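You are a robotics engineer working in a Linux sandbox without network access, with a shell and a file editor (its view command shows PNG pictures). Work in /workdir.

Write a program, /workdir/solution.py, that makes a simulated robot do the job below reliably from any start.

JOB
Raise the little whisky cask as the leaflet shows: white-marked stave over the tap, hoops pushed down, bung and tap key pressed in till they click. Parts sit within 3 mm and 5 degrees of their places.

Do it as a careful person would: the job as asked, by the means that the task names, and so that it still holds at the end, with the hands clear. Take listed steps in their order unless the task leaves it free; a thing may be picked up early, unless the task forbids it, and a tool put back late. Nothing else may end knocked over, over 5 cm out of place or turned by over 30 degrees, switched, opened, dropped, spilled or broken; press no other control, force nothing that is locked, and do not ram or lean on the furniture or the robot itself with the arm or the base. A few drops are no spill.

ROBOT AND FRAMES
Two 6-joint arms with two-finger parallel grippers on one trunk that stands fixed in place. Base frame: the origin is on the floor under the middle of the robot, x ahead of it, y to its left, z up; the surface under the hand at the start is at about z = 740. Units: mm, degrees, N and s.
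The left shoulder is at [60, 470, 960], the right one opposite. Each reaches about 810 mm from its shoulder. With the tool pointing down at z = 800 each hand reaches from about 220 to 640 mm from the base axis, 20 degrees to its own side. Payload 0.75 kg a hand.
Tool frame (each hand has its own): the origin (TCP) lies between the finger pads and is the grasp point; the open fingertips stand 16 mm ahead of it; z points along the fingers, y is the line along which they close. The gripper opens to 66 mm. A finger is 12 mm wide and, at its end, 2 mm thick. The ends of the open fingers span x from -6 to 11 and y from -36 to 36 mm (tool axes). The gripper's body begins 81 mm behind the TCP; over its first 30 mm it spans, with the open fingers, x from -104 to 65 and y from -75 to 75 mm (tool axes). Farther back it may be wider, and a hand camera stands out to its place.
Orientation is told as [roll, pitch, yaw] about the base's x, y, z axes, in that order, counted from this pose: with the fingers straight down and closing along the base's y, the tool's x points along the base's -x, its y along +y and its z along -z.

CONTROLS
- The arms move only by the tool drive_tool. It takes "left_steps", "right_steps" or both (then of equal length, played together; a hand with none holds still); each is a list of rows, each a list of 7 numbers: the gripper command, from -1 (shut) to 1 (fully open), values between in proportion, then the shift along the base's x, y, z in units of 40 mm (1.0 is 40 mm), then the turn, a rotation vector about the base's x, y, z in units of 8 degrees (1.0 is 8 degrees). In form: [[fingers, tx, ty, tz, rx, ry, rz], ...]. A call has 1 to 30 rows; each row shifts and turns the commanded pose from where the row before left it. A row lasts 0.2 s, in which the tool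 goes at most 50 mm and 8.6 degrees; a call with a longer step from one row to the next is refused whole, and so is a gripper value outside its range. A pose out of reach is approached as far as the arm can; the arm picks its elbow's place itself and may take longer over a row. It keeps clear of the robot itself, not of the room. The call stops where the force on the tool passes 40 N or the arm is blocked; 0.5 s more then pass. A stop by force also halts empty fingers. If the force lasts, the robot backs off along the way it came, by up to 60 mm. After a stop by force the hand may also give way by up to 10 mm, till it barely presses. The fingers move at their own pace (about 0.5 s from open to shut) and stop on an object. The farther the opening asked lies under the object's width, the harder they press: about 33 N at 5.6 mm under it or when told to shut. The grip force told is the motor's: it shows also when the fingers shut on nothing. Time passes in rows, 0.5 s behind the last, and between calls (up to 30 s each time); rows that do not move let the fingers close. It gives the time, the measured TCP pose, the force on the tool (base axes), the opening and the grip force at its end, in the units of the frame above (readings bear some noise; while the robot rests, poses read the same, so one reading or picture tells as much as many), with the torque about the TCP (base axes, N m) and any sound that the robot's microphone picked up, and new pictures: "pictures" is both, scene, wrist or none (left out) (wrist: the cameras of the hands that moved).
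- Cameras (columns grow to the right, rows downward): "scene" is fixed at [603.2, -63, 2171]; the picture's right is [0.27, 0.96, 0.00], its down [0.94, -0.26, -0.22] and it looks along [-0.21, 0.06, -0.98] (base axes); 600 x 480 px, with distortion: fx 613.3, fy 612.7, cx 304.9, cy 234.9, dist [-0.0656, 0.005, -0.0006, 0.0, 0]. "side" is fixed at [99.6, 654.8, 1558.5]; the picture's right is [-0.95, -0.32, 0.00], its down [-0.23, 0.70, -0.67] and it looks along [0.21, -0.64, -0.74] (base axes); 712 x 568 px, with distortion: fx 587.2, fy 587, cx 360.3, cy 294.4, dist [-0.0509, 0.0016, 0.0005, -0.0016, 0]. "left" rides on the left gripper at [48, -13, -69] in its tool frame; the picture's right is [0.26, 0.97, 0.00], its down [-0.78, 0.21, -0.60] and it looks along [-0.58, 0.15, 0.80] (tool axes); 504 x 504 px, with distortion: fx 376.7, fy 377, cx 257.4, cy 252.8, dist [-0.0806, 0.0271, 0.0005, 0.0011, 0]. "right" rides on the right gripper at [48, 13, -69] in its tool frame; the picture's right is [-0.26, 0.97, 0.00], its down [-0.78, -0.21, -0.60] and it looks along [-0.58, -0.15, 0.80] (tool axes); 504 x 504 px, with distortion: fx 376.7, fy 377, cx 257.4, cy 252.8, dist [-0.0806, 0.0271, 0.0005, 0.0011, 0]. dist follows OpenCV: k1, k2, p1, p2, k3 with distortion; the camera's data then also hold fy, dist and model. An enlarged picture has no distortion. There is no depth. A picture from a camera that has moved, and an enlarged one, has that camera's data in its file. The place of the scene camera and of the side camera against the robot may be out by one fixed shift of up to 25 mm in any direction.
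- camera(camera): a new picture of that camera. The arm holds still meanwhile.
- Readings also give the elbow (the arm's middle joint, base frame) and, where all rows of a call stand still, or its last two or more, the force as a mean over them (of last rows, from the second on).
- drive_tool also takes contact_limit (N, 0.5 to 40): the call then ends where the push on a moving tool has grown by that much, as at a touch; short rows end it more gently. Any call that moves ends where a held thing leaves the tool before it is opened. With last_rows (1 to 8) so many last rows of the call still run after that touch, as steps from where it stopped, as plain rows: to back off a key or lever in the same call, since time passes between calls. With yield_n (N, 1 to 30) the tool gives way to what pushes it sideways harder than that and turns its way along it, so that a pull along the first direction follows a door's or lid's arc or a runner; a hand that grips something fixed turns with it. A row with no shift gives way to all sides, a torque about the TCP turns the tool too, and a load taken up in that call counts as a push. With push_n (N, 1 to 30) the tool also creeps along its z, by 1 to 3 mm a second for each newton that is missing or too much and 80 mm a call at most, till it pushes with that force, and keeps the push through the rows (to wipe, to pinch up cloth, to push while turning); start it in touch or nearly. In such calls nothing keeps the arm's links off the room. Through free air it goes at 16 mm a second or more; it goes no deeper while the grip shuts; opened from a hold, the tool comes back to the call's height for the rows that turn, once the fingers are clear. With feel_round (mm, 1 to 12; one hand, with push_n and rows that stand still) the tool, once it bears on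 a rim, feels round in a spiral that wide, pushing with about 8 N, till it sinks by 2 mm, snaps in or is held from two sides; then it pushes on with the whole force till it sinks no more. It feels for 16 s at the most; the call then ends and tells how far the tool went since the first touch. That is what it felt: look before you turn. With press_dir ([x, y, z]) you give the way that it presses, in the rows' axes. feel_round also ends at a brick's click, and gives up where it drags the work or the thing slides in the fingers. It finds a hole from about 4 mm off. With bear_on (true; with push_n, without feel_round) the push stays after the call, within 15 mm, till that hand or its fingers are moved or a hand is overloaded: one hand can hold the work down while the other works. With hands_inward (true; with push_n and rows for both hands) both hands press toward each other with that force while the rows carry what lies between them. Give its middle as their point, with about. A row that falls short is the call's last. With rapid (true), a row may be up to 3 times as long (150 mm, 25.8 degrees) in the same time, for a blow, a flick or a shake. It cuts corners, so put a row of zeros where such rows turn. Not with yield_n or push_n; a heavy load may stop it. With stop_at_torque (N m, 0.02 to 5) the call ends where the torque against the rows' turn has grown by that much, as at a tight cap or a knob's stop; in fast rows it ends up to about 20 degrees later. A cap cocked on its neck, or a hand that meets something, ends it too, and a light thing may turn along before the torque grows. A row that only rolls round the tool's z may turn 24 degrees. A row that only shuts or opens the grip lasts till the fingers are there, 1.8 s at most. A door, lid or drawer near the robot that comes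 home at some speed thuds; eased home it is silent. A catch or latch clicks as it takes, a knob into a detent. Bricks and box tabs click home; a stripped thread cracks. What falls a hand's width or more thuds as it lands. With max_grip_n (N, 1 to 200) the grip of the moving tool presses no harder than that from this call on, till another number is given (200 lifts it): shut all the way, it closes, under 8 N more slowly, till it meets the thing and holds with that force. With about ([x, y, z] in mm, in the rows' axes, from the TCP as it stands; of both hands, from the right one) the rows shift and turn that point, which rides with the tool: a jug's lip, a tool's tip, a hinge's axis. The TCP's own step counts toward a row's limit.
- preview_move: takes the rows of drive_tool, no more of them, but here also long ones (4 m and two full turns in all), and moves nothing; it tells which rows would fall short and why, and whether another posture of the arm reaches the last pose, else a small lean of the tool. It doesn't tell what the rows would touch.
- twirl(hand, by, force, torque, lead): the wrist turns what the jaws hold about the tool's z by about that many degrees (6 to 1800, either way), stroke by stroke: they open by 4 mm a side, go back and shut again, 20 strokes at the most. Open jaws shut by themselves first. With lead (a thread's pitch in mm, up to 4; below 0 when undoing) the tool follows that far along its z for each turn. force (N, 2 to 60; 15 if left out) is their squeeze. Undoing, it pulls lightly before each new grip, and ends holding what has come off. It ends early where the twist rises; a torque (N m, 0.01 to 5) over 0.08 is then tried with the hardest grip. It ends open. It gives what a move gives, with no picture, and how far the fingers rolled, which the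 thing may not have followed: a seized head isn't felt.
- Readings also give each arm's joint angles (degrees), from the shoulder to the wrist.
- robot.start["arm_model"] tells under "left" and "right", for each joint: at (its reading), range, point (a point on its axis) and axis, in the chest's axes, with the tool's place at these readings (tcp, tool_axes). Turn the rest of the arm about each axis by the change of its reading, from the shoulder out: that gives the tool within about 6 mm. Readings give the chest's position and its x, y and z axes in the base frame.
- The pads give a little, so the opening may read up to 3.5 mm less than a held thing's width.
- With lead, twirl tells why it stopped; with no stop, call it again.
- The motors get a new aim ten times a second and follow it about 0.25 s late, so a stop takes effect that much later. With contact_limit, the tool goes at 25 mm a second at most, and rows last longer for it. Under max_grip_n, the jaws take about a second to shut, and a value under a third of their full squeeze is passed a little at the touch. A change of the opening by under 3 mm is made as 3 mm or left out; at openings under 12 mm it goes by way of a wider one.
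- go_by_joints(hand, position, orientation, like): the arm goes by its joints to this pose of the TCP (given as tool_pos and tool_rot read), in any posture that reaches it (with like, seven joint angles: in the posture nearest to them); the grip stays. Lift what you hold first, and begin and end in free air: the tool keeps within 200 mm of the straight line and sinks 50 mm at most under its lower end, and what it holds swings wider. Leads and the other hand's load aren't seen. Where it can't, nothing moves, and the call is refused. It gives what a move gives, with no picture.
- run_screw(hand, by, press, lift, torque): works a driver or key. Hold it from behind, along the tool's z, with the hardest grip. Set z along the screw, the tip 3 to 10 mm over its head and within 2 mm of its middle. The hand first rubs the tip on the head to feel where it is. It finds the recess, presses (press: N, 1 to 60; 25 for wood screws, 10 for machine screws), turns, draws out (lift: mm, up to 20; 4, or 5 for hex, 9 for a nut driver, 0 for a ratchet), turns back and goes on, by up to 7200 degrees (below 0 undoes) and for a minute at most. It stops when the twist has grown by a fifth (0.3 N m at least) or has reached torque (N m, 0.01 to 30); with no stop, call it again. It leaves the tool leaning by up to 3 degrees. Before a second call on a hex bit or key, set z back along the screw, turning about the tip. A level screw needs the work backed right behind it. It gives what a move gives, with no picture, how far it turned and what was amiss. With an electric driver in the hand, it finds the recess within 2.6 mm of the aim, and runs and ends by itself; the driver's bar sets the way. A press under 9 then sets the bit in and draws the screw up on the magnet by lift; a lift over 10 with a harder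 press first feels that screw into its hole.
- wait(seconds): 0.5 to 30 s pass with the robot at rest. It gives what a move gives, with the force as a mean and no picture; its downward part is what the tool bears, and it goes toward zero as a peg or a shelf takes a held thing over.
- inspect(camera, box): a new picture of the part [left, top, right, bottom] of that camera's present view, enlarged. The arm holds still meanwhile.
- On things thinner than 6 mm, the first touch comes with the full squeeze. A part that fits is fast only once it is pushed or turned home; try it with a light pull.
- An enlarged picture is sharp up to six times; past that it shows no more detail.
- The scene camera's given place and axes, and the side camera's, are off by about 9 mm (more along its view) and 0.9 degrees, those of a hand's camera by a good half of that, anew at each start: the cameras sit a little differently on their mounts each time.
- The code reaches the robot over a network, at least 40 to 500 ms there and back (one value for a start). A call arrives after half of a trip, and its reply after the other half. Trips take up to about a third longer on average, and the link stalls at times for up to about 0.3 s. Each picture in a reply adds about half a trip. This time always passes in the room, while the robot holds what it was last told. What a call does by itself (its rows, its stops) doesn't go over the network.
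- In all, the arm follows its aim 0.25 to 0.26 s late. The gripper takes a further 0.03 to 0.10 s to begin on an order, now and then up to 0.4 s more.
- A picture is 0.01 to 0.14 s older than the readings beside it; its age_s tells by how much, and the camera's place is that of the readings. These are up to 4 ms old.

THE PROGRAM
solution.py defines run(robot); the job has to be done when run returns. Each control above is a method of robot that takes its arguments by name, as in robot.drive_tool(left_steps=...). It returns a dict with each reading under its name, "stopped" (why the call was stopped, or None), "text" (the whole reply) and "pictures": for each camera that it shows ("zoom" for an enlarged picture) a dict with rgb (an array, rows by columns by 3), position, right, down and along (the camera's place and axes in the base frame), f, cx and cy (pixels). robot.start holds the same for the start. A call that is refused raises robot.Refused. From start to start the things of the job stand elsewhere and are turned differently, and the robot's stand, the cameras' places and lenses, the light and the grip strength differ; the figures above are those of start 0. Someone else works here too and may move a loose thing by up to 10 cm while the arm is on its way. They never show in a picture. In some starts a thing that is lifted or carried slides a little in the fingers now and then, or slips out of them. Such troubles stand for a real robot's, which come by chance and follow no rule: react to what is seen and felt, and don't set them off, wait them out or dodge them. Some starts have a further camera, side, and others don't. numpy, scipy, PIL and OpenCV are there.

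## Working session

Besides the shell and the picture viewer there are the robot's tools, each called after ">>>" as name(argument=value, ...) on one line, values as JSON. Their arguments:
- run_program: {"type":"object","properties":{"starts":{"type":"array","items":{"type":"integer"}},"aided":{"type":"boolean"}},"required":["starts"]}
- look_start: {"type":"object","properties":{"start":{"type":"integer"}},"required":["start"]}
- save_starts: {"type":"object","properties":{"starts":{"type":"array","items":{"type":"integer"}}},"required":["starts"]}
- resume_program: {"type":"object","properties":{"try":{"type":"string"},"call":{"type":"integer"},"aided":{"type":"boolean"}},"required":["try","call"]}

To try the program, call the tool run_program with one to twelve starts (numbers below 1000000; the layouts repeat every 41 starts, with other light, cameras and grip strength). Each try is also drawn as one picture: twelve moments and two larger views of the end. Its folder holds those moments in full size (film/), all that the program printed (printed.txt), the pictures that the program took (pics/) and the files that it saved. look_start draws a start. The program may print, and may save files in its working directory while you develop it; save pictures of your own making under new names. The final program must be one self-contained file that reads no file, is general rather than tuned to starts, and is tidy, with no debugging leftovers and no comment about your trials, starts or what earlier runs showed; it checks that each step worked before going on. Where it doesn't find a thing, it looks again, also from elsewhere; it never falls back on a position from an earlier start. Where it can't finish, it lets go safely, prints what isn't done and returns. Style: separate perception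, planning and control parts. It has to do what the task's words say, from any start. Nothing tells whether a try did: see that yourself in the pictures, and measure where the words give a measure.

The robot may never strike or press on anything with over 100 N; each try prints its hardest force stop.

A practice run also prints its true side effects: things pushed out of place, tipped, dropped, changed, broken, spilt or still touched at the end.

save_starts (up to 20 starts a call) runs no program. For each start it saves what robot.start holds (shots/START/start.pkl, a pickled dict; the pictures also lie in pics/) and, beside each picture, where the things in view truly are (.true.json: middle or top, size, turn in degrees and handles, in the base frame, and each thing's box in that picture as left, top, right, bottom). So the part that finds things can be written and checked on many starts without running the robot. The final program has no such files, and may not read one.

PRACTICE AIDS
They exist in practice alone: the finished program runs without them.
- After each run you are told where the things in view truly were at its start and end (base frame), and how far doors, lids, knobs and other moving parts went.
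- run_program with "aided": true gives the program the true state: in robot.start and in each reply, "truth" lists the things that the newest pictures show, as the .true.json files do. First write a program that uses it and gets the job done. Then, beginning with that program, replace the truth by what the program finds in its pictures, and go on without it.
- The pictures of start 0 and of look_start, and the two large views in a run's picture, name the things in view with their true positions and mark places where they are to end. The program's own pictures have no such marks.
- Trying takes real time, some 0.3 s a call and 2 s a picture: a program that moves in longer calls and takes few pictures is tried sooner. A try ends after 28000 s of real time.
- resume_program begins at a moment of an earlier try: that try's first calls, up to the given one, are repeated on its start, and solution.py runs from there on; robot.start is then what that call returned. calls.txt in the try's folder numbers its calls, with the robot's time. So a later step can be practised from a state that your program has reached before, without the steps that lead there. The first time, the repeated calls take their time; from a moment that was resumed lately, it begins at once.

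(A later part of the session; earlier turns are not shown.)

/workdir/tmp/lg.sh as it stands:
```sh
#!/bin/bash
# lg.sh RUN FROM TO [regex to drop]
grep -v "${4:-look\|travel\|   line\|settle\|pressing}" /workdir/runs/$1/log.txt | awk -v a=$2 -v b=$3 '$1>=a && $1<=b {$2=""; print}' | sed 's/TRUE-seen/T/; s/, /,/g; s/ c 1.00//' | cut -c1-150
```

View /workdir/tmp/a.png

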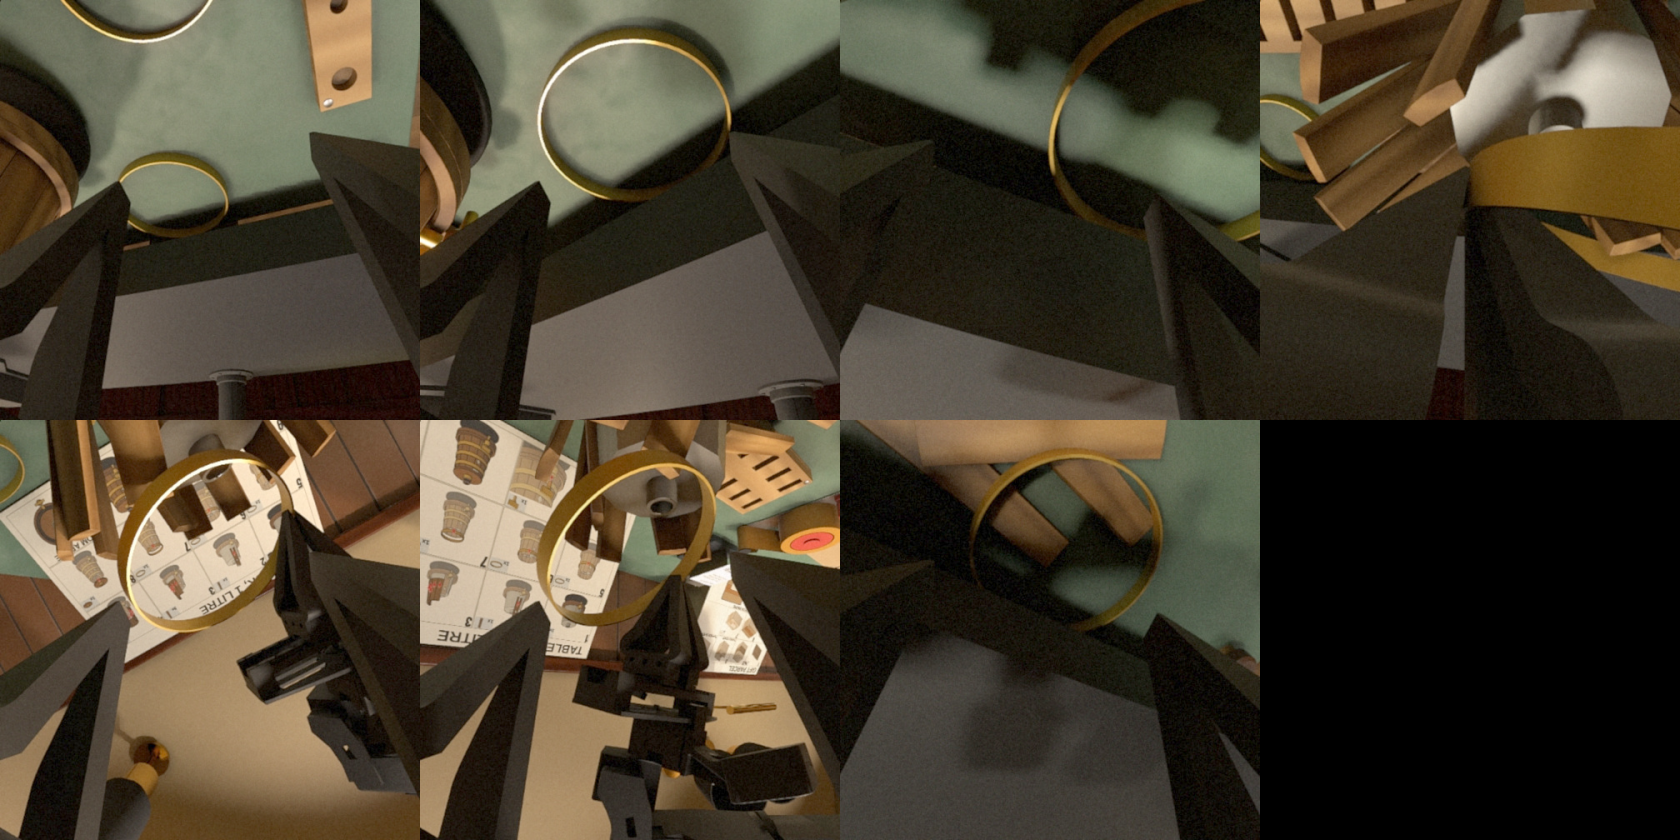

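```bash
cd /workdir && cat src/55_routes.py
```

```text
# ======================================================================================
# Planning: grips, and routes from station to station
# ======================================================================================

FINGER_FACE = np.vstack([np.linspace((8, 0, 16.4), (17.6, 0, -31), 100), np.linspace((-1.7, 0, 16.4), (-18.9, 0, -31), 100)])
HOOP_BITE = 10.0

Grip = collections.namedtuple("Grip", "pose width opening cost")


def pinches(edge, up, across, tilts, bite, width, opening, cost=0.0):
    """Grips that close along across over an edge.  The fingers lean by each tilt and reach bite below the edge."""
    along, grips = np.cross(across, up), []
    for tilt, side in itertools.product(tilts, (1, -1)):
        R = axes_from(turn(across * tilt) @ -up, side * across)
        heights, offsets = FINGER_FACE @ R.T @ up, FINGER_FACE @ R.T @ along
        touching = offsets[heights < heights.min() + bite]
        origin = edge - up * (heights.min() + bite) - along * (touching.min() + touching.max()) / 2
        grips.append(Grip(Pose(R, origin), width, opening, cost + 0.6 * (tilt / 60) ** 2))
    return grips


@functools.cache
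def grips_for(shape):
    """The ways to hold a shape; a grip's pose is the tool's in the shape's frame."""
    if shape is STAVE:
        bites = (14, 20, 0), (10.5, 18, 0.4), (7.5, 16, 1.0)
        spots = [(0, span(65, 5))] + [(x, np.r_[-65:-34:5, 35:66:5]) for x in (-3.5, 3.5)]
        by_top = [pinches((x, 0, STAVE.LENGTH), EZ, EY, tilts, bite, STAVE.THICKNESS, opening, cost + abs(x) / 10)
                  for bite, opening, cost in bites for x, tilts in spots]
        by_edges = [pinches((0, 4.5 * side, 124), side * EY, EX, (-40, 0, 40), 7.5, 28, 42, 3) for side in (-1, 1)]
        return sum(by_top + by_edges, [])
    if shape is LID:
        return pinches(LID.TOP * EZ, EZ, EY, span(50, 10), 13.5, 2 * LID.COLLAR, 48)
    if shape is BUNG:
        head = (BUNG.SHANK + BUNG.BEVEL) / 2 * EZ
        spots = (BUNG.TOP * EZ, EZ, 13.5, 0), (head + BUNG.RADIUS * EX, EX, 20, 1)
        return [grip for (edge, up, bite, cost), (opening, more) in itertools.product(spots, ((44, 0), (35, 1)))
                for grip in pinches(edge, up, EY, span(50, 10), bite, 2 * BUNG.RADIUS, opening, cost + more)]
    if shape is KEY:
        up = KEY.rests[0].R[2]
        lying = [pinches(KEY.middle + KEY.THICKNESS / 2 * EY, up, EX, (-40, -20, 0, 20, 30, 35, 38, 41, 44, 47, 49), 7.5,
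                         KEY.WIDTH, opening, cost) for opening, cost in ((52, 0), (43, 1))]
        by_shank = pinches((0, 5, 10), up, EX, span(45, 15), 11, 10, 22, 2)
        by_ends = pinches((0, 0, KEY.TOP / 2), up, np.cross(EX, up), span(45, 15), 7, KEY.TOP, 48, 4)
        return sum(lying, []) + by_shank + by_ends + pinches(KEY.TOP * EZ, EZ, EX, span(45, 5), 12, KEY.WIDTH, 52)
    up, outward = turn(-LEAN * EY) @ EZ, turn(-LEAN * EY) @ EX
    return pinches((shape.top_radius, 0, shape.HEIGHT), up, outward, span(50, 10), HOOP_BITE, shape.WALL, 14)


def seated(grip, meant):
    """A grip once the pads have squared and centred the thing; along them it stays as it was."""
    step = Pose().step_to(meant.inverse() @ grip)
    return meant @ Pose().moved(step * (1, 0, 1, 0, 1, 0))


class Station:
    """Where a thing can be let go: its poses on the way there, first in free air and then in touch."""

    def __init__(self, above, down):
        self.above, self.down, self.way, self.pose = above, down, above + down, down[-1]


def groove_station(place, pose=None):
    lift = 40 if place == 0 else 21
    down = [stave_seat(place, lift, -2, 3), stave_seat(place, 0, -2, 3), stave_seat(place)] if pose is None else [pose]
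    return Station([stave_seat(place, lift, 13, 3), stave_seat(place, lift, 3, 3)], down)


def stations_at(shape, pose):
    """The stations for a thing that rests in this pose, one for each of its symmetries."""
    if shape is STAVE and groove_place(pose) is not None:
        return [groove_station(groove_place(pose), pose)]
    over_cask = shape in HOOPS and length(pose.t[:2]) < 60
    lift = max(52, CASK_TOP + 25 - pose.t[2]) if over_cask else 52
    return [Station([same.shifted(lift * EZ)], [same]) for same in alike(shape, pose)]


def home_stations(thing):
    """The stations from which a thing gets to its home."""
    def station(pose):
        if thing.shape in HOOPS:
            pose = Pose(pose.R, (0, 0, CASK_TOP + 2 + HOOP_BITE - thing.shape.HEIGHT))
            return Station([pose.shifted(26 * EZ), pose.shifted(8 * EZ)], [pose])
        depth = {LID: LID.UNDERSIDE, BUNG: BUNG.SHANK, KEY: KEY.SHANK}[thing.shape]
        poses = [pose.shifted((depth + height) * EZ) for height in (20, 4, -7.5)]
        return Station(poses[:2], poses[2:])

    if thing.shape is STAVE:
        return [groove_station(groove_place(thing.home))]
    return [station(pose) for pose in alike(thing.shape, thing.home)]


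def varied(world, thing, station, misses):
    """A station's way after so many misses.  A stave keeps off its neighbours, and if need be shoulders them aside."""
    along, inward, _ = station.pose.R.T
    place = groove_place(station.pose) if thing.shape is STAVE else None
    if place is None:
        shift = 2 * heading(90 * misses) * (misses > 1)
        return Station(*([pose.shifted(shift) for pose in poses] for poses in (station.above, station.down)))
    neighbours = {groove_place(other.pose): other.pose for other in world.staves if other.pose and other is not thing}
    aside = np.mean([stave_seat(k).local(neighbours[k % 12].t)[0] if k % 12 in neighbours else 3 * (k - place)
                     for k in (place - 1, place + 1)])
    sway = np.array([0, 1, -1, 0] if misses else [0]) * (1.5 + 0.5 * misses) * (-1) ** misses
    touching = [station.down[0].shifted((aside + x) * along + min(misses, 1.5) * inward) for x in sway]
    return Station([pose.shifted(aside * along) for pose in station.above], touching + station.down[1:])


def standoff(tool):
    """Where the empty hand waits, wide open, before it goes in to this pose."""
    back = tool.shifted(-22 * tool.R[..., 2])
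    return back.shifted(np.maximum(tool.t[..., 2] + 30 - back.t[..., 2], 62 - back(FINGERTIP)[..., 2])[..., None] * EZ)


def strain(q):
    """A cost for postures near the joints' limits."""
    return (np.maximum(0, 1 - np.minimum(q - JOINT_LOW, JOINT_HIGH - q) / 25) ** 2).sum(-1)


@functools.cache
def grip_table(shape):
    poses, *numbers = zip(*grips_for(shape))
    return Pose.stack(poses), *np.array(numbers, float)


def grip_costs(arm, shape, station, solids):
    """What each grip costs this arm at a station: infinite if out of reach or without room."""
    poses, widths, openings, costs = grip_table(shape)
    tools = [pose @ poses for pose in station.way]
    waiting = standoff(tools[-1])
    halfway = Pose(waiting.R, (waiting.t + 2 * tools[-1].t) / 3)
    postures = arm.joints_for(Pose.stack([*tools, halfway, waiting]), 4)
    flatness = np.maximum(waiting.R[:, 2, 2] + np.cos(65 * RAD), 0)
    costs = np.nan_to_num(costs / 2 + 0.4 * strain(postures).max(0) + 12 * flatness, nan=np.inf)
    for width, opening in set(zip(widths, openings)):
        least = np.where(np.isfinite(costs) & (widths == width) & (openings == opening), 8.0, np.nan)
        for stage, gap, less in ((-3, opening, 0), (-3, width, -0.5), (-2, opening, 0), (-1, 66, 3), (0, width, 2)):
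            some = np.flatnonzero(least > 0.7)
            if len(some):
                least[some] = np.minimum(least[some], Room(arm, solids, gap).at(postures[stage, some], 8, tips_on_table=True) - less)
        costs += np.where(least <= 0.7, np.inf, 0.1 * np.fmax(4 - least, 0) ** 2)
    return costs


Move = collections.namedtuple("Move", "arm grip start end")


def cheapest_route(arms, shape, starts, relays, goals, costs_at):
    """(cost, moves) from a start to a goal, by way of relays if need be.  Each of them is a list of stations."""
    stops = [starts, *relays, goals]
    tables = [np.array([[costs_at(arm, station) for arm in arms] for station in stop]) for stop in stops]
    least = np.array([table.min(0).ravel() for table in tables])
    pairs = least[:, None] + least[None]
    total, previous = dijkstra(pairs.min(2) + 2, indices=0, return_predecessors=True)
    here, moves = len(stops) - 1, []
    while previous[here] >= 0:
        arm, grip = divmod(pairs[previous[here], here].argmin(), len(grips_for(shape)))
        start, end = (stops[k][tables[k][:, arm, grip].argmin()] for k in (previous[here], here))
        moves.insert(0, Move(arms[arm], grips_for(shape)[grip], start, end))
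        here = previous[here]
    return total[-1], moves


def table_relays(world, thing):
    """Free spots on the table, handy for both arms, where a thing can be laid down to be taken anew."""
    rest = max(thing.shape.rests, key=lambda rest: rest.R[2] @ thing.pose.R[2])
    radius = max(np.linalg.norm(rest(thing.shape.skin)[:, :2], axis=1).max(), 42)
    spots = grid(np.arange(radius - 185, 232 - radius, 8), np.arange(radius - 350, 390 - radius, 8), [0])
    for solid in world.solids([thing]):
        spots = spots[solid.gap(spots + solid.centre * EZ) > radius + 8]
    spots = spots[sorted(set(peaks(-cdist(spots, world.shoulders()).max(1), spots, 70, 7)))] if len(spots) else spots
    yaws = [0] if thing.shape.is_round(rest) else range(0, 360, 30)
    return [stations_at(thing.shape, standing(*spot, yaw) @ rest) for spot in spots for yaw in yaws]


def upright_relays(world, stave):
    """The free places in the groove and slots in the rack."""
    taken = np.array([other.pose.t for other in world.staves if other.pose is not None] + [stave_seat(0).t])
    stations = [groove_station(place) for place in range(12)]
    stations += [stations_at(STAVE, RACK_POSE @ RACK.slot(index))[0] for index in range(12) if stave.pose.R[2, 2] < 0.9]
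    return [[station] for station in stations if cdist([station.pose.t], taken).min() > 18]


def route_home(world, thing, arms):
    """The moves that bring a thing from where it rests to its home."""
    solids = world.solids([thing]) + ([] if thing.on_table else [LOOSE_LAYER])
    costs_at = functools.cache(lambda arm, station: grip_costs(arm, thing.shape, station, solids))
    starts, goals = stations_at(thing.shape, thing.pose), home_stations(thing)
    relays = upright_relays(world, thing) if thing.shape is STAVE else []
    cost, moves = cheapest_route(arms, thing.shape, starts, relays, goals, costs_at)
    if cost > 5 and thing.on_table:
        cost, moves = cheapest_route(arms, thing.shape, starts, relays + table_relays(world, thing), goals, costs_at)
    return moves


def pressing_move(world, thing):
    """The arm, the grip and the way round in which a thing that stands in its hole is best pressed home."""
    solids, options = world.solids([thing]) + [LOOSE_LAYER], []
    slants = 8 * (1 + grip_table(thing.shape)[0].R[:, 2, 2])
    for start, arm in itertools.product(stations_at(thing.shape, thing.pose), world.arms):
        home = max(alike(thing.shape, thing.home), key=lambda pose: pose.R[:, 0] @ start.pose.R[:, 0])
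        end = Station([start.pose], [home])
        costs = np.maximum(*(grip_costs(arm, thing.shape, station, solids) for station in (start, end))) + slants
        options.append((costs.min(), Move(arm, grips_for(thing.shape)[costs.argmin()], start, end)))
    cost, move = min(options, key=lambda option: option[0])
    return move if np.isfinite(cost) else None


def stave_order(world, marked):
    """The (stave, place) pairs in an order in which the arms can reach them all.

    The ring is taken apart in thought, the handiest place first, and raised the other way round.
    """
    arms = world.arms
    slots = {stations_at(STAVE, stave.pose)[0]: stave for stave in world.staves if stave is not marked}
    at_slots = {(arm, station): grip_costs(arm, STAVE, station, world.solids([stave]))
                for station, stave in slots.items() for arm in arms}
    for costs in at_slots.values():
        costs += 0.007 * np.isfinite(costs).sum()
    grooves, filled, order = [groove_station(place) for place in range(12)], set(range(12)), []

    @functools.cache
    def at_groove(arm, place, neighbours):
        solids = world.solids() + [STAVE.solids[0].placed(stave_seat(other)) for other in neighbours]
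        return grip_costs(arm, STAVE, grooves[place], solids)

    def costs_at(arm, station):
        if station in slots:
            return at_slots[arm, station]
        place = grooves.index(station)
        return at_groove(arm, place, frozenset(others & {(place + side) % 12 for side in (-1, 1)}))

    for _ in range(11):
        options = []
        for place in filled - {0}:
            others = filled - {place}
            relays = [[grooves[free]] for free in range(12) if free not in filled]
            cost, moves = cheapest_route(arms, STAVE, list(slots), relays, [grooves[place]], costs_at)
            beside = sum((place + side) % 12 in others for side in (-1, 1))
            options.append((cost + 0.6 * (place < 6) + 0.3 * beside, place, moves))
        _, place, moves = min(options, key=lambda option: option[0])
        order.append((slots.pop(moves[0].start if moves else next(iter(slots))), place))
        filled.remove(place)
    return [(marked, 0)] + order[::-1]
```

```bash
cd /workdir && cat src/25_world.py src/50_paths.py
```

```text
# ======================================================================================
# What is known of the bench and the arms
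# ======================================================================================
# The bench's frame has its origin on the table under the cask's axis; the tap points along -x.

BASE_POSE = standing(0, 0, 0, 180)
RACK_POSE = standing(11.0, 135.9, 0)
HOLDER_POSE = standing(-15.6, -305.6, 0)
FIXTURES = [(BASE, BASE_POSE), (RACK, RACK_POSE), (HOLDER, HOLDER_POSE)]
FIXTURE_SOLIDS = [solid.placed(pose) for shape, pose in FIXTURES for solid in shape.solids]
USUAL_STAND = standing(-400, 0, -TABLE)
TABLE_CORNER = np.array([-196.0, -366.0])
LOOSE_LAYER = block(-900, 900, -900, 900, -200, 42)
# The neighbouring work on the table, the wall lamps to the right and to the left, and the wall.
KEEP_OUT = [block(-160, 700, 395, 1200, 0, 150), block(120, 700, -500, -315, 365, 560), block(145, 700, 335, 900, 415, 620),
            block(420, 900, -900, 1200, 0, 900)]
PLATE = block(-500, 117, -700, 700, -400, -126.5)
LEAFLET_WIDTH = 425.0
LIMB = drum(45, -30, 330, sides=8)
BALLS_PER_LIMB = 7
ARM_BASE_RADIUS = 130.0
LEAN = 5.0
CASK_TOP = 202.3


def stave_seat(place, lift=0.0, out=0.0, lean=LEAN):
    """A stave's pose at one of the twelve places, counted from the tap; lift goes along the liner."""
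    inner_edge = Pose(about_x(-lean), (0, -BASE.FOOT_APOTHEM - out + lift * np.tan(LEAN * RAD), BASE.FLOOR + lift))
    return standing(0, 0, 0, 270 + 30 * place) @ inner_edge @ Pose(t=(0, -STAVE.THICKNESS / 2, 0))


def leaflet_solid(width):
    return Solid([(x, y, z) for y in (-width / 2, width / 2) for x, z in ((-6, 0), (150, 330), (300, 330), (300, 0))])


def alike(shape, pose):
    """The poses that look the same as this one."""
    return [pose @ Pose(about_z(angle)) for angle in range(0, 360, shape.period)]


def table_grid(spacing):
    return grid(np.arange(-200, 265, spacing), np.arange(-372, 405, spacing), [0])


def cask_radius(z):
    return 66.03 - (z - BASE.FLOOR) * np.tan(LEAN * RAD)


def groove_place(pose):
    """The place at which a stave with this pose stands, or None if it is not at the groove."""
    if length(pose.t[:2]) < 80 and pose.t[2] > 50 and pose.R[2, 2] > 0.9:
        return round((azimuth_of(pose.t) - 180) / 30) % 12
    return None


class Thing:
    """A loose part and the pose in which it is to end.  Its pose is None while nobody knows where it is."""

    def __init__(self, name, shape, home=None, pose=None):
        self.name, self.shape, self.home, self.pose = name, shape, home, pose
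        self.looks, self.sure, self.clicked = shape, pose is not None, False

    @property
    def centre(self):
        return self.pose(self.shape.skin.mean(0))

    @property
    def on_table(self):
        return self.centre[2] < 45

    def has_arrived(self):
        """Whether it is at its home, but for being pushed the last of the way."""
        offset = self.home.local(self.pose.t)
        if self.shape is STAVE:
            return groove_place(self.pose) is not None and abs(offset[0]) < 3.5 and length(offset[1:]) < 5
        if self.shape in HOOPS:
            rim = self.over_the_staves()
            return length(offset[:2]) < 12 and not self.on_table and rim.mean() < -0.8 and rim.max() < 1.5
        return length(offset[:2]) < 4 and abs(offset[2]) < (3 if self.shape is LID else 14) and self.pose.R[2, 2] > 0.98

    def over_the_staves(self):
        """How high points of a hoop's lower edge are over the staves' tops."""
        return self.pose(circle(self.shape.radius, 0, 12)[:, :3])[:, 2] - CASK_TOP

    def stands_off(self):
        """How far a stave's upper part is from the liner."""
        return STAVE.CHEST[1] - self.home.local(self.pose(STAVE.CHEST))[1]

    def is_home(self, height=1.5, angle=3.3):
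        """Whether it sits at its place, with something to spare."""
        offset = self.home.inverse() @ self.pose
        twist = abs(wrap(azimuth_of(offset.R[:, 0]), 180)) if self.shape is KEY else 0
        return self.has_arrived() and offset.t[2] < height and max(twist, angle_between(offset.R[:, 2], EZ)) < angle

    def solids(self):
        return [] if self.pose is None else [solid.placed(self.pose) for solid in self.shape.solids]


class Arm:
    """One arm: its readings, what it holds, and the calibration that turns readings into true poses."""

    def __init__(self, hand, start):
        self.hand, self.chain = hand, Chain(hand, start)
        self.offsets, self.mount, self.stand = np.zeros(6), Pose(), USUAL_STAND
        self.held, self.grip = None, None
        self.read(start)

    def read(self, reply):
        told = self.chain.joints_of(reply[self.hand + "_joint angles"])
        pose = pose_from_reading(reply[self.hand + "_tool_pos"], reply[self.hand + "_tool_rot"])
        J, weights = self.chain.jacobian(told), np.array([0.1, 0.1, 0.1, 1, 1, 1])
        self.q = told + np.linalg.solve(J.T * weights @ J + np.eye(6), J.T * weights @ self.chain.tool(told).step_to(pose))
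        self.width = reply[self.hand + "_gripper_width"]
        if self.held:
            self.held.pose = self.tool @ self.grip.inverse()

    @property
    def tool(self):
        return self.tool_at(self.q)

    def tool_at(self, q):
        return self.stand @ self.chain.tool(q + self.offsets)

    def jacobian(self, point=(0, 0, 0)):
        """The step over the bench of a point of the tool's frame, for one degree of each joint."""
        return np.kron(np.eye(2), self.stand.R) @ self.chain.jacobian(self.q + self.offsets, self.stand.local(self.tool(point)))

    def joints_for(self, tool, spare=0.0):
        """The readings that go with a tool pose; not numbers unless all joints have that much to spare."""
        q = self.chain.solve(self.stand.inverse() @ tool) - self.offsets
        usable = ((q > JOINT_LOW + spare) & (q < JOINT_HIGH - spare)).all(-1, keepdims=True)
        return np.where(usable, q, np.nan)

    def balls(self, q, width, load=()):
        """Centres and radii of balls that stand for the arm, the hand and points that it carries."""
        tool, joints, _ = self.chain.links(q + self.offsets)
        hand = np.vstack([hand_balls(round(width)), np.c_[np.reshape(load, (-1, 3)), np.zeros(len(load))]])
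        share = np.linspace(0, 1, BALLS_PER_LIMB)[:, None]
        limbs = [joints[..., [a], :] * (1 - share) + joints[..., [a + 1], :] * share for a in (1, 2)]
        centres = np.concatenate([tool(hand[:, :3])] + limbs, -2)
        return self.stand(centres), np.r_[hand[:, 3], np.full(2 * BALLS_PER_LIMB, 42.0)]

    def solids(self):
        """The hand and the limbs, as far as they hide things."""
        joints = self.stand(self.chain.links(self.q + self.offsets)[1])
        limbs = [LIMB.placed(Pose(axes_from(joints[a + 1] - joints[a], (0.1, 1, 0.2)), joints[a])) for a in (1, 2)]
        return limbs + [solid.placed(self.tool) for solid in hand_solids(round(self.width))]


class World:
    """The arms and the parts.  A grip is the tool's pose in the frame of the thing it holds."""

    def __init__(self, start):
        self.arms = [Arm(hand, start) for hand in HANDS]
        self.staves = [Thing("stave", STAVE, pose=RACK_POSE @ RACK.slot(index)) for index in range(12)]
        self.hoops = [Thing(size + " hoop", shape, standing(0, 0, z))
                      for size, shape, z in zip(("large", "medium", "small"), HOOPS, (95.7, 135.7, 175.5))]
        self.lid = Thing("lid", LID, standing(0, 0, CASK_TOP - LID.UNDERSIDE))
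        self.bung = Thing("bung", BUNG, self.lid.home.shifted((LID.TOP - BUNG.SHANK + 1.2) * EZ))
        self.key = Thing("tap key", KEY, standing(-BASE.TAP_X, 0, BASE.TAP_TOP - KEY.SHANK, 90))
        self.loose = self.hoops + [self.lid, self.bung, self.key]
        self.things = self.staves + self.loose
        self.leaflet = leaflet_solid(720).placed(standing(215, 0, 0))

    def other(self, arm):
        return self.arms[1 - self.arms.index(arm)]

    def shoulders(self):
        return np.array([arm.stand(arm.chain.shoulder) for arm in self.arms])

    def solids(self, without=()):
        left, right = self.shoulders()
        plate = PLATE.placed(Pose(axes_from(EZ, left - right), (left + right) / 2))
        parts = [solid for thing in self.things if thing not in without for solid in thing.solids()]
        return FIXTURE_SOLIDS + [plate, self.leaflet] + parts



# ======================================================================================
# Planning: clearance and free paths
# ======================================================================================

class Room:
    """Tells how much room an arm, with this opening and load, has in given postures."""
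    PLENTY = 40.0

    def __init__(self, arm, solids, width, load=(), other=None):
        self.arm, self.width, self.load = arm, width, load
        self.solids, self.base = list(solids) + KEEP_OUT, arm.stand(arm.chain.shoulder) - 100 * EZ
        self.lows = np.array([solid.low for solid in self.solids])
        self.highs = np.array([solid.high for solid in self.solids])
        self.other = None
        if other is not None:
            centres, radii = other.balls(other.q, other.width)
            coarse = (radii > 0) | (np.arange(len(radii)) % 9 == 0)
            self.other = centres[coarse], np.maximum(radii[coarse], 8) + (40 if other.held else 10)

    def at(self, q, plenty=PLENTY, tips_on_table=False):
        centres, radii = self.arm.balls(np.atleast_2d(q), self.width, self.load)
        count = len(centres)
        off_base = (np.linalg.norm(centres - self.base, axis=-1) - radii)[:, :-2 * BALLS_PER_LIMB].min(1) - ARM_BASE_RADIUS
        centres, radii = centres.reshape(-1, 3), np.tile(radii, count)
        low, high = (centres - (radii + plenty)[:, None]).T, (centres + (radii + plenty)[:, None]).T
        room = np.minimum(plenty, centres[:, 2] - radii + (np.where(radii > 0, -4, 3) if tips_on_table else 0))
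        for index in np.flatnonzero(((self.lows < high.max(1)) & (self.highs > low.min(1))).all(1)):
            solid = self.solids[index]
            near = np.flatnonzero((low[2] < solid.high[2]) & (low[1] < solid.high[1]) & (high[1] > solid.low[1])
                                  & (low[0] < solid.high[0]) & (high[0] > solid.low[0]))
            room[near] = np.minimum(room[near], solid.gap(centres[near]) - radii[near])
        if self.other is not None:
            some = np.flatnonzero((radii > 0) | (np.arange(len(radii)) % 5 == 0))
            room[some] = np.minimum(room[some], (cdist(centres[some], self.other[0]) - self.other[1]).min(1) - radii[some])
        return np.minimum(room.reshape(count, -1).min(1), off_base)


JOINT_LEVERS = np.array([8.0, 8.0, 6.0, 4.0, 4.0, 2.0])


def travel(a, b):
    """About how far (mm) the hand goes between two postures."""
    return np.linalg.norm((a - b) * JOINT_LEVERS, axis=-1)


def between(a, b, spacing):
    return a + (b - a) * np.linspace(0, 1, int(travel(a, b) / spacing) + 2)[:, None]


def stepping_stones(arm, ends, dice, count=700):
    """Postures to pass through: near a path's ends, round the cask, and anywhere between."""
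    share = np.clip(dice.uniform(-0.6, 1.6, (count, 1)), 0, 1)
    mixed = ends[0] + share * (ends[1] - ends[0])
    tools = Pose(about_z(dice.uniform(-180, 180, count) * (dice.random(count) < 0.5)), np.zeros(3)) @ arm.tool_at(mixed)
    shifts = (dice.normal(0, 1, (count, 3)) + 0.7 * EZ) * dice.choice([25, 50, 100], (count, 1))
    drawn_in = np.clip(mixed + dice.normal(0, 15, (count, 6)) + (0, -30, 25, 0, 0, 0), JOINT_LOW + 4, JOINT_HIGH - 4)
    stones = np.vstack([arm.joints_for(tools.shifted(shifts), 3), drawn_in[:count // 5]])
    stones = stones[np.isfinite(stones[:, 0])]
    return stones[np.argsort(travel(stones[:, None], ends).sum(1) * dice.uniform(1, 1.4, len(stones)))]


def find_path(room, start, goal):
    """Postures to go through by the joints, as far from everything as can be; None if there is no way."""
    ends = np.array([start, goal])
    at_ends, dice = room.at(ends), np.random.default_rng(0)

    def passable(q):
        needed = np.minimum(wanted, (at_ends - 2 + 0.1 * np.maximum(travel(q[:, None], ends) - 30, 0)).min(1))
        return room.at(q, wanted) >= needed

    def open_way(a, b):
        return all(passable(between(a, b, spacing)).all() for spacing in (70, max(wanted * 0.6, 6)))

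    def straightened(path):
        kept = [0]
        while kept[-1] < len(path) - 1:
            ahead = range(len(path) - 1, kept[-1] + 1, -1)
            kept.append(next((k for k in ahead if open_way(path[kept[-1]], path[k])), kept[-1] + 1))
        return [path[k] for k in kept[1:]]

    for wanted in (24, 16, 10, 6):
        if open_way(start, goal):
            return [goal]
        trees = [[[start]], [[goal]]]
        stones = stepping_stones(room.arm, ends, dice)
        for stone in stones[passable(stones)]:
            reached = []
            for tree in trees:
                branch = tree[travel(np.array([path[-1] for path in tree]), stone).argmin()]
                if open_way(branch[-1], stone):
                    tree.append(branch + [stone])
                    reached.append(branch)
            if len(reached) == 2:
                return straightened(reached[0] + [stone] + reached[1][::-1])
    return None
```

```bash
cd /workdir && grep -n "MISHAP\|STOPPED" runs/023_start{15,23,43,36}/log.txt | cut -d: -f1,3 | sed 's/runs.023_//; s/.log.txt//' | cut -c1-150
```

```text
start15: 408  889.2 MISHAP the fingers do not get round the large hoop
start15: 702 1558.2 MISHAP the fingers do not get round the small hoop
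start15: 724 1612.7 MISHAP the small hoop does not show in the fingers
start15: 741 1652.9 MISHAP the fingers do not get round the small hoop
start15: 757 1687.3 MISHAP the small hoop is not in the fingers
start15: 768 1713.9 MISHAP the fingers do not get round the small hoop
start23: 555 1086.3 STOPPED stopped in row 7 (left hand)
start23: 555 1086.3 MISHAP stopped in row 7 (left hand)
start23: 602 1181.0 MISHAP the fingers do not get round the small hoop
start23: 769 1545.7 MISHAP the tap key is not in the fingers
start23: 787 1576.9 MISHAP the tap key is not in the fingers
start23: 802 1605.4 MISHAP the tap key is not in the fingers
start23: 819 1636.7 MISHAP the tap key is not in the fingers
start23: 835 1665.9 MISHAP the tap key is not in the fingers
start23: 851 1696.5 MISHAP the tap key is not in the fingers
start23: 895 1796.1 STOPPED stopped in row 6 (left hand)
start23: 895 1796.1 MISHAP stopped in row 6 (left hand)
start23: 941 1926.6 MISHAP right hand out of reach, approached as far as the arm can
start23: 944 1934.8 MISHAP right hand out of reach, approached as far as the arm can
start23: 960 1965.4 MISHAP the tap key did not get to its place
start43: 706 1595.2 STOPPED stopped in row 7 (left hand)
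start43: 706 1595.2 MISHAP stopped in row 7 (left hand)
start43: 801 1811.8 STOPPED stopped in row 1 (right hand)
start43: 801 1811.8 MISHAP stopped in row 1 (right hand)
start36: 328  689.6 MISHAP the large hoop is not in the fingers
```

```bash
cd /workdir && tmp/lg.sh 023_start15 385 425 | head -40; echo ...; tmp/lg.sh 023_start15 630 800 | head -90
```

```text
390  lowered True [-0.2,-0.4,0.1,-0.4,-0.2,-0.1]
394  at_rest stave0>0 1 sup 0.95 n 20 home[0.1,-0.0,-0.0,0.0,0.0,0.1] T [-0.6,1.0,-0.3] tilt 5
394  at_rest stave3>10 1 sup 1.00 n 22 home[0.4,-0.0,-0.0,-0.0,-0.0,0.5] T [0.1,1.1,-0.3] tilt 5
394  at_rest stave11>11 1 sup 0.89 n 27 home[0.8,-0.4,0.0,-0.1,-0.0,-0.3] T [0.6,1.8,-0.4] tilt 5
395  CHECKPOINT before closing the ring
400  at_rest stave0>0 2 sup 0.94 n 35 home[0.0,0.0,0.0,-0.0,0.0,0.2] T [-0.7,0.9,-0.3] tilt 5
400  at_rest stave1>1 2 sup 0.88 n 26 home[0.0,0.0,-0.1,0.0,0.0,-0.5] T [-0.0,1.6,-0.2] tilt 5
400  at_rest stave2>6 2 sup 1.00 n 33 home[-0.6,-0.0,-0.1,0.1,-0.0,0.5] T [0.4,1.5,-0.3] tilt 5
400  at_rest stave3>10 2 sup 0.88 n 49 home[0.8,-0.1,-0.1,-0.1,-0.0,0.5] T [0.4,1.3,-0.2] tilt 5
400  at_rest stave4>3 2 sup 0.82 n 62 home[-0.5,-0.1,-0.2,0.2,0.0,0.6] T [0.5,0.6,-0.2] tilt 5
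400  at_rest stave5>9 2 sup 0.94 n 50 home[-0.7,-0.0,-0.2,-0.0,-0.0,-0.1] T [0.3,0.5,-0.1] tilt 5
400  at_rest stave6>4 2 sup 0.96 n 47 home[0.6,-0.1,-0.2,0.0,-0.0,0.0] T [-0.3,0.6,-0.1] tilt 5
400  at_rest stave7>8 2 sup 0.92 n 39 home[-1.1,-0.0,-0.2,-0.0,0.0,-0.5] T [-0.6,1.5,-0.1] tilt 5
400  at_rest stave8>5 2 sup 1.00 n 31 home[-0.7,0.0,0.0,-0.0,-0.0,-0.3] T [0.4,2.2,-0.3] tilt 5
400  at_rest stave9>7 2 sup 0.95 n 40 home[-0.9,-0.1,-0.2,0.0,-0.0,0.3] T [-0.5,2.0,-0.1] tilt 5
400  at_rest stave10>2 2 sup 0.86 n 50 home[0.8,-0.2,-0.2,0.7,-0.0,-0.5] T [0.6,1.2,-0.2] tilt 4
400  at_rest stave11>11 2 sup 0.94 n 31 home[0.6,0.0,-0.1,-0.1,0.0,0.2] T [0.2,1.8,-0.2] tilt 5
401  CHECKPOINT before fitting the large hoop
402  TAKE right large hoop grip 5 slant 30 [-95.5,-165.7,0.2] yaw -165 tilt 0
405  at_rest large hoop 1 sup 0.77 n 75 c 0.49 [-95.6,-165.7,0.3] yaw -165 tilt 0 T [0.6,1.6,-0.3] tilt 0
408  MISHAP the fingers do not get round the large hoop
414  at_rest large hoop 2 sup 0.10 n 363 c -0.03 BAD [-93.0,-159.7,0.2] yaw -165 tilt 0 T [-30.0,47.6,-0.2] tilt 0
418  at_rest large hoop 2 sup 0.13 n 364 c 0.01 BAD [-101.5,-159.4,0.2] yaw -165 tilt 0 T [-21.5,47.3,-0.2] tilt 0
422  at_rest large hoop 2 sup 0.44 n 149 BAD home[0.0,0.4,68.0,12.7,35.5,-0.9] T [-118.8,-112.1,-162.3] tilt 0
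...
633  at_rest medium hoop 2 sup 0.92 n 112 home[-0.2,0.1,8.9,2.1,7.0,-0.0] T [-0.0,0.6,-0.6] tilt 7
633  PUSH_DOWN edge left az 90 slant 15 r 56.9 z 166.0 depth 17.3
634  shut 0.0
637  PRESS [-0.0,-7.0,-26.0] at [1.8,58.0,168.6] r 58.0 19.9
640  pressed to [-0.9,62.1,147.8] r 62.1 click False
646  at_rest medium hoop 2 sup 0.95 n 100 home[0.0,0.2,2.3,0.4,-4.1,-0.0] T [-0.1,0.4,-0.0] tilt 4
646  PUSH_DOWN edge right az -90 slant 15 r 57.8 z 155.9 depth 6.1
647  shut 0.0
651  PRESS [0.0,7.0,-26.0] at [2.2,-59.0,157.8] r 59.1 7.9
655  pressed to [1.4,-60.4,149.1] r 60.4 click False
661  at_rest medium hoop 2 sup 0.87 n 102 home[0.1,0.3,1.4,2.7,1.3,-0.0] T [0.0,1.1,-0.1] tilt 3
662  CHECKPOINT before fitting the small hoop
663  TAKE left small hoop grip 9 slant 11 [-101.1,291.6,-0.1] yaw -98 tilt 0
665  at_rest small hoop 1 sup 0.89 n 107 c 0.50 [-101.2,291.5,0.1] yaw -98 tilt 0 T [0.2,0.4,-0.1] tilt 0
672  shut 0.9
678  in_fingers 2 sup 0.84 n 200 [-0.1,-1.9,-2.2,3.2,-0.5,1.5] T [0.2,0.9,-0.3] tilt 3
682  lowered True [0.3,0.4,1.2,0.0,-0.2,-0.0]
685  shut 0.7
685  PRESS [-0.0,-0.0,-14.0] at [17.2,54.4,212.0] r 57.1 9.2
690  pressed to [18.2,58.1,202.2] r 60.9 click False
697  at_rest small hoop 2 sup 0.86 n 324 home[2.7,0.1,23.9,-1.2,8.1,0.5] T [0.3,1.2,-0.4] tilt 8
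697  TAKE left small hoop grip 14 slant 25 home[-2.7,-0.1,23.9,1.2,-8.1,0.5]
700  at_rest small hoop 1 sup 1.00 n 19 home[-1.3,0.9,12.8,1.4,0.8,0.0] T [0.0,3.9,10.7] tilt 8
702  MISHAP the fingers do not get round the small hoop
709  at_rest small hoop 2 sup 0.86 n 332 home[-2.7,0.1,24.3,1.1,-7.9,0.5] T [0.1,1.3,-0.7] tilt 8
709  TAKE left small hoop grip 14 slant 25 home[-2.7,0.1,24.3,1.1,-7.9,0.5]
711  at_rest small hoop 1 sup 0.93 n 61 home[-2.5,-0.3,23.8,-0.2,-2.6,0.0] T [0.6,2.1,-0.3] tilt 8
715  shut 1.4
721  in_fingers 2 sup 0.49 n 173 BAD [-0.3,-1.5,0.3,7.9,1.8,2.1] T [3.7,0.6,6.0] tilt 1
724  in_fingers 3 sup 0.49 n 307 BAD [-0.5,-0.2,2.6,3.8,2.5,0.9] T [2.0,1.0,3.6] tilt 1
724  MISHAP the small hoop does not show in the fingers
729  lowered True [0.4,0.2,-3.9,0.2,0.0,-0.0]
736  at_rest small hoop 2 sup 0.83 n 312 home[-3.7,0.4,20.2,-0.6,-10.4,0.5] T [0.3,1.2,-0.6] tilt 10
736  TAKE left small hoop grip 14 slant 25 home[-3.7,0.4,20.2,-0.6,-10.4,0.5]
739  at_rest small hoop 1 sup 0.79 n 39 home[-1.8,-1.3,16.9,-3.5,3.0,0.0] T [2.5,4.3,2.6] tilt 10
741  MISHAP the fingers do not get round the small hoop
747  at_rest small hoop 2 sup 0.89 n 309 home[-3.7,0.2,20.3,-0.9,-10.5,0.5] T [0.4,1.2,-0.7] tilt 10
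747  TAKE left small hoop grip 14 slant 24 home[-3.7,0.2,20.3,-0.9,-10.5,0.5]
749  at_rest small hoop 1 sup 0.89 n 46 home[-2.2,-0.2,20.4,-1.8,4.3,0.0] T [1.5,4.3,-0.8] tilt 10
757  shut 8.3
757  MISHAP the small hoop is not in the fingers
764  at_rest small hoop 2 sup 0.87 n 315 home[-4.3,0.3,20.4,-0.7,-10.9,-0.4] T [0.2,0.5,-0.7] tilt 11
764  TAKE left small hoop grip 14 slant 25 home[-4.3,0.3,20.4,-0.7,-10.9,-0.4]
766  at_rest small hoop 1 sup 0.83 n 35 home[-2.0,-0.3,19.7,-1.9,6.9,-0.0] T [1.8,4.8,-0.1] tilt 11
768  MISHAP the fingers do not get round the small hoop
775  at_rest small hoop 2 sup 0.87 n 316 home[-4.3,0.3,20.3,-0.7,-10.9,-0.4] T [0.1,0.6,-0.7] tilt 11
775  TAKE left small hoop grip 14 slant 25 home[-4.3,0.3,20.3,-0.7,-10.9,-0.4]
777  at_rest small hoop 1 sup 0.82 n 67 home[-2.7,0.1,18.0,-2.3,-16.6,-0.7] T [0.4,1.5,1.8] tilt 11
780  shut 1.6
786  in_fingers 2 sup 0.84 n 170 [0.7,1.1,-4.4,1.9,-1.6,-0.4] T [0.3,0.9,-0.8] tilt 2
790  lowered True [-0.1,-0.4,-0.1,-0.1,0.2,-0.1]
793  shut 1.2
793  PRESS [-0.0,-0.0,-14.0] at [-12.0,-55.3,211.5] r 56.6 8.7
797  pressed to [-13.2,-56.0,201.1] r 57.5 click False
```

```bash
cd /workdir && cat src/40_things.py | sed -n 1,150p
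```

```text
# ======================================================================================
# Perception: where the loose things are
# ======================================================================================

class Sighting:
    """A pose read from pictures; support is the share that was found of the count of edges expected there."""

    def __init__(self, pose, support=0.0, count=0, contrast=1.0):
        self.pose, self.support, self.count, self.contrast = pose, support, count, contrast
        self.quality = support - min(0.6 * (1 - contrast), 0.2)
        self.merit = (self.quality - 0.25) * np.sqrt(count)
        self.good = self.quality > 0.5 and self.merit > 1.8
        self.plain = self.good and support > 0.62


def shifts(*directions):
    return np.array([np.r_[direction, 0, 0, 0] for direction in directions], float)


def swing(axis, pivot=(0, 0, 0)):
    """A turn about an axis through a pivot, as a motion about the origin."""
    return np.r_[np.cross(pivot, axis) * RAD, axis][None]


def match(shots, shape, guess, others, motions, spread, trials=()):
    """Fit a shape near a guess.  Motions are in its own frame; trials are mixes of them to start from."""
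    motions = np.c_[motions[:, :3] @ guess.R.T, motions[:, 3:] @ guess.R.T]
    step = np.zeros(len(motions))
    if len(trials):
        trials, scores = np.pad(trials, ((0, 0), (0, len(motions) - trials.shape[1]))), np.zeros(len(trials))
        for shot in shots:
            edges = seen_edges(shot, [(shape, guess)], others, clipped=False)
            own = moved_edges(guess.inverse(), edges[::1 + len(edges) // 90])
            scores += edge_scores(shot, own, guess.moved(trials @ motions), 2.0)[0]
        step = trials[np.argmax(scores - 0.01 * np.abs(scores).max() * np.linalg.norm(trials / spread, axis=1))]
    for reaches in ((5, 4), (3, 2)):
        pose = guess.moved(step @ motions)
        views = [(shot, moved_edges(guess @ pose.inverse(), seen_edges(shot, [(shape, pose)], others))) for shot in shots]
        fit = fit_edges(views, guess.t, spread, reaches, motions, step)
        step = fit.step
    return Sighting(guess.moved(step @ motions), fit.support, fit.count)


def best_of(sightings):
    return max(sightings, key=lambda sighting: sighting.merit, default=Sighting(None))


def share_on(shot, points, mask):
    """For many groups of points: the share that is in view, and the share of those that falls on the mask."""
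    shown = shot.shows(points)
    columns, rows = np.moveaxis(np.clip(shot.project(points), 0, shot.size - 1).astype(int), -1, 0)
    return shown.mean(1), (shown * mask[rows, columns]).sum(1) / np.maximum(shown.sum(1), 1)


def likely_spots(shot, shape, rest, others):
    """The spots on the table at which something of about this size covers the cloth."""
    skin = rest(shape.skin)
    level, radius = skin[:, 2].mean(), np.linalg.norm(skin[:, :2], axis=1).max()
    is_ring = shape.is_round(rest) and radius > 40
    core, slack = (circle(radius, level, 10), 7) if is_ring else (circle(3, level, 3), 1)
    spots = table_grid(3 if radius > 40 else 2)
    spots = spots[np.linalg.norm(spots - shot.pose.t, axis=1) < 560]
    shown, filled = share_on(shot, spots[:, None] + core[:, :3], cv2.dilate(shot.off_cloth, np.ones((slack, slack), np.uint8)))
    spots = spots[(shown > 0.45) & (filled > 0.8)]
    spots = spots[share_on(shot, spots[:, None] + circle(radius + 12, level, 12)[:, :3], shot.off_cloth * shot.over_table)[1] < 0.65]
    spots = spots[np.min([solid.gap(spots + 10 * EZ) for solid in others], axis=0) > 0]
    return spots if is_ring else spots[unhidden(spots + level * EZ, shot.pose.t, [*others, *shot.blockers], 3)]


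@functools.cache
def aspect(shape, rest, yaw, elevation):
    """Some of the edges that a resting shape, turned by yaw, shows to an eye that lies toward +x."""
    eye = (standing(0, 0, 0, yaw) @ rest).local(about_y(-elevation) @ (300 * EX))
    edges = shape.edges(eye)
    edges = edges[unhidden(edges[:, :3], eye, shape.solids)]
    return edges[::1 + len(edges) // 70]


def scan_table(shot, shape, others, count=3):
    """The poses in which a shape most likely lies on the table, going by one picture."""
    tried = []
    for rest in shape.rests:
        spots = likely_spots(shot, shape, rest, others)
        x, y, z = unit(shot.pose.t - spots).T
        azimuths, elevations = np.arctan2(y, x) / RAD, np.round(np.arcsin(z) / RAD, -1)
        yaws = range(0, 360, 360 if shape.is_round(rest) else 4 if shape is STAVE else 12)
        for yaw, elevation in itertools.product(yaws, set(elevations)):
            poses = Pose(about_z(azimuths + yaw), spots)[elevations == elevation] @ rest
            edges = aspect(shape, rest, yaw, elevation)
            scores, shown = edge_scores(shot, edges, poses, 2.0)
            tried.append((scores / np.maximum(shown, 0.7 * len(edges)), poses.R, poses.t))
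    if not tried:
        return []
    scores, R, t = map(np.concatenate, zip(*tried))
    return [Pose(R[best], t[best]) for best in peaks(scores, np.c_[t, 12 * R[:, :, 2], 40 * R[:, 2]], 12, count) if scores[best] > 0.15]


def find_leaflet(shots):
    """The pose of the leaflet's foot, from where the cloth ends; None if that is not clear."""
    half = LEAFLET_WIDTH / 2
    paper = line((5, -half, 0), (5, half, 0), 24)[:, :3]
    cloth = np.vstack([paper[1::2] - 10 * EX, grid([5], np.outer((-1, 1), half + np.array([8, 22, 36])).ravel(), [0])])
    area, votes = grid(np.arange(150, 370, 2), np.arange(-450, 450, 2), [0]), 0
    for shot in shots:
        shown = shot.shows(area) & unhidden(area, shot.pose.t, shot.blockers)
        bare = shot.sample(shot.oddness, shot.project(area).reshape(110, 450, 2)) < 0.025
        votes = votes + shown.reshape(110, 450) * np.where(bare, -2, 1)
    x, y, yaw = grid(np.arange(200, 315, 3), span(180, 8), span(9, 0.75)).T
    poses = Pose(about_z(yaw), np.c_[x, y, 0 * x])
    on_paper, on_cloth = (np.sign(votes)[tuple(((poses(points)[..., :2] - (150, -450)) // 2).astype(int).T)].mean(0)
                          for points in (paper, cloth))
    scores = on_paper - on_cloth
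    return poses[scores.argmax()] if scores.max() > 1.3 else None


def contrast(shots, shape, pose, others):
    """Near 1 if the shape's silhouette differs from the cloth and the cloth shows round it."""
    inside, around = [], []
    clouds = [pose(solid.corners) for solid in shape.solids]
    for shot in shots:
        pixels = np.argwhere(shot.silhouette(clouds, 5) & (shot.free > 0) & shot.over_table)
        pixels = pixels[::1 + len(pixels) // 2000]
        if len(pixels):
            clear = tuple(pixels[unhidden(shot.on_level(pixels[:, ::-1], 1), shot.pose.t, [*others, *shot.blockers], 1)].T)
            inside += shot.off_cloth[clear][shot.silhouette(clouds)[clear]].tolist()
            around += shot.off_cloth[clear][~shot.silhouette(clouds, 2)[clear]].tolist()
    return np.mean(inside) - np.mean(around) if inside and around else 0.0


def on_the_table(shots, shape, guess, others, doubt):
    """A thing on the table, looked for within doubt (mm) of a guess."""
    x, y, up = guess.R
    middle = shape.skin.mean(0)
    motions = np.vstack([shifts(x, y), swing(up, middle), shifts(up), swing(x, middle), swing(y, middle)])
    is_round, step = shape.is_round(guess), max(0.7, doubt / 9)
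    trials = grid(span(doubt, step), span(doubt, step), [0] if is_round else span(12, 3))
    found = match([shot.by_hue if shape is KEY else shot for shot in shots], shape, guess, others, motions,
                  (doubt, doubt, 0.01 if is_round else 8, 0.4, 0.2, 0.2), trials)
    return Sighting(found.pose, found.support, found.count, contrast(shots, shape, found.pose, others))


def askew(height, tilt, count):
    """Poses about the z axis that hang down by this tilt, to all sides."""
    return [Pose(turn(tilt * np.cross(EZ, low)), height * EZ + tilt / 7 * low) for low in map(heading, np.arange(count) * 360 / count)]


def propped_up(shots, shape, guess, others):
    """A ring or a disc that has fallen onto something, about where the first shot shows the guess."""
```

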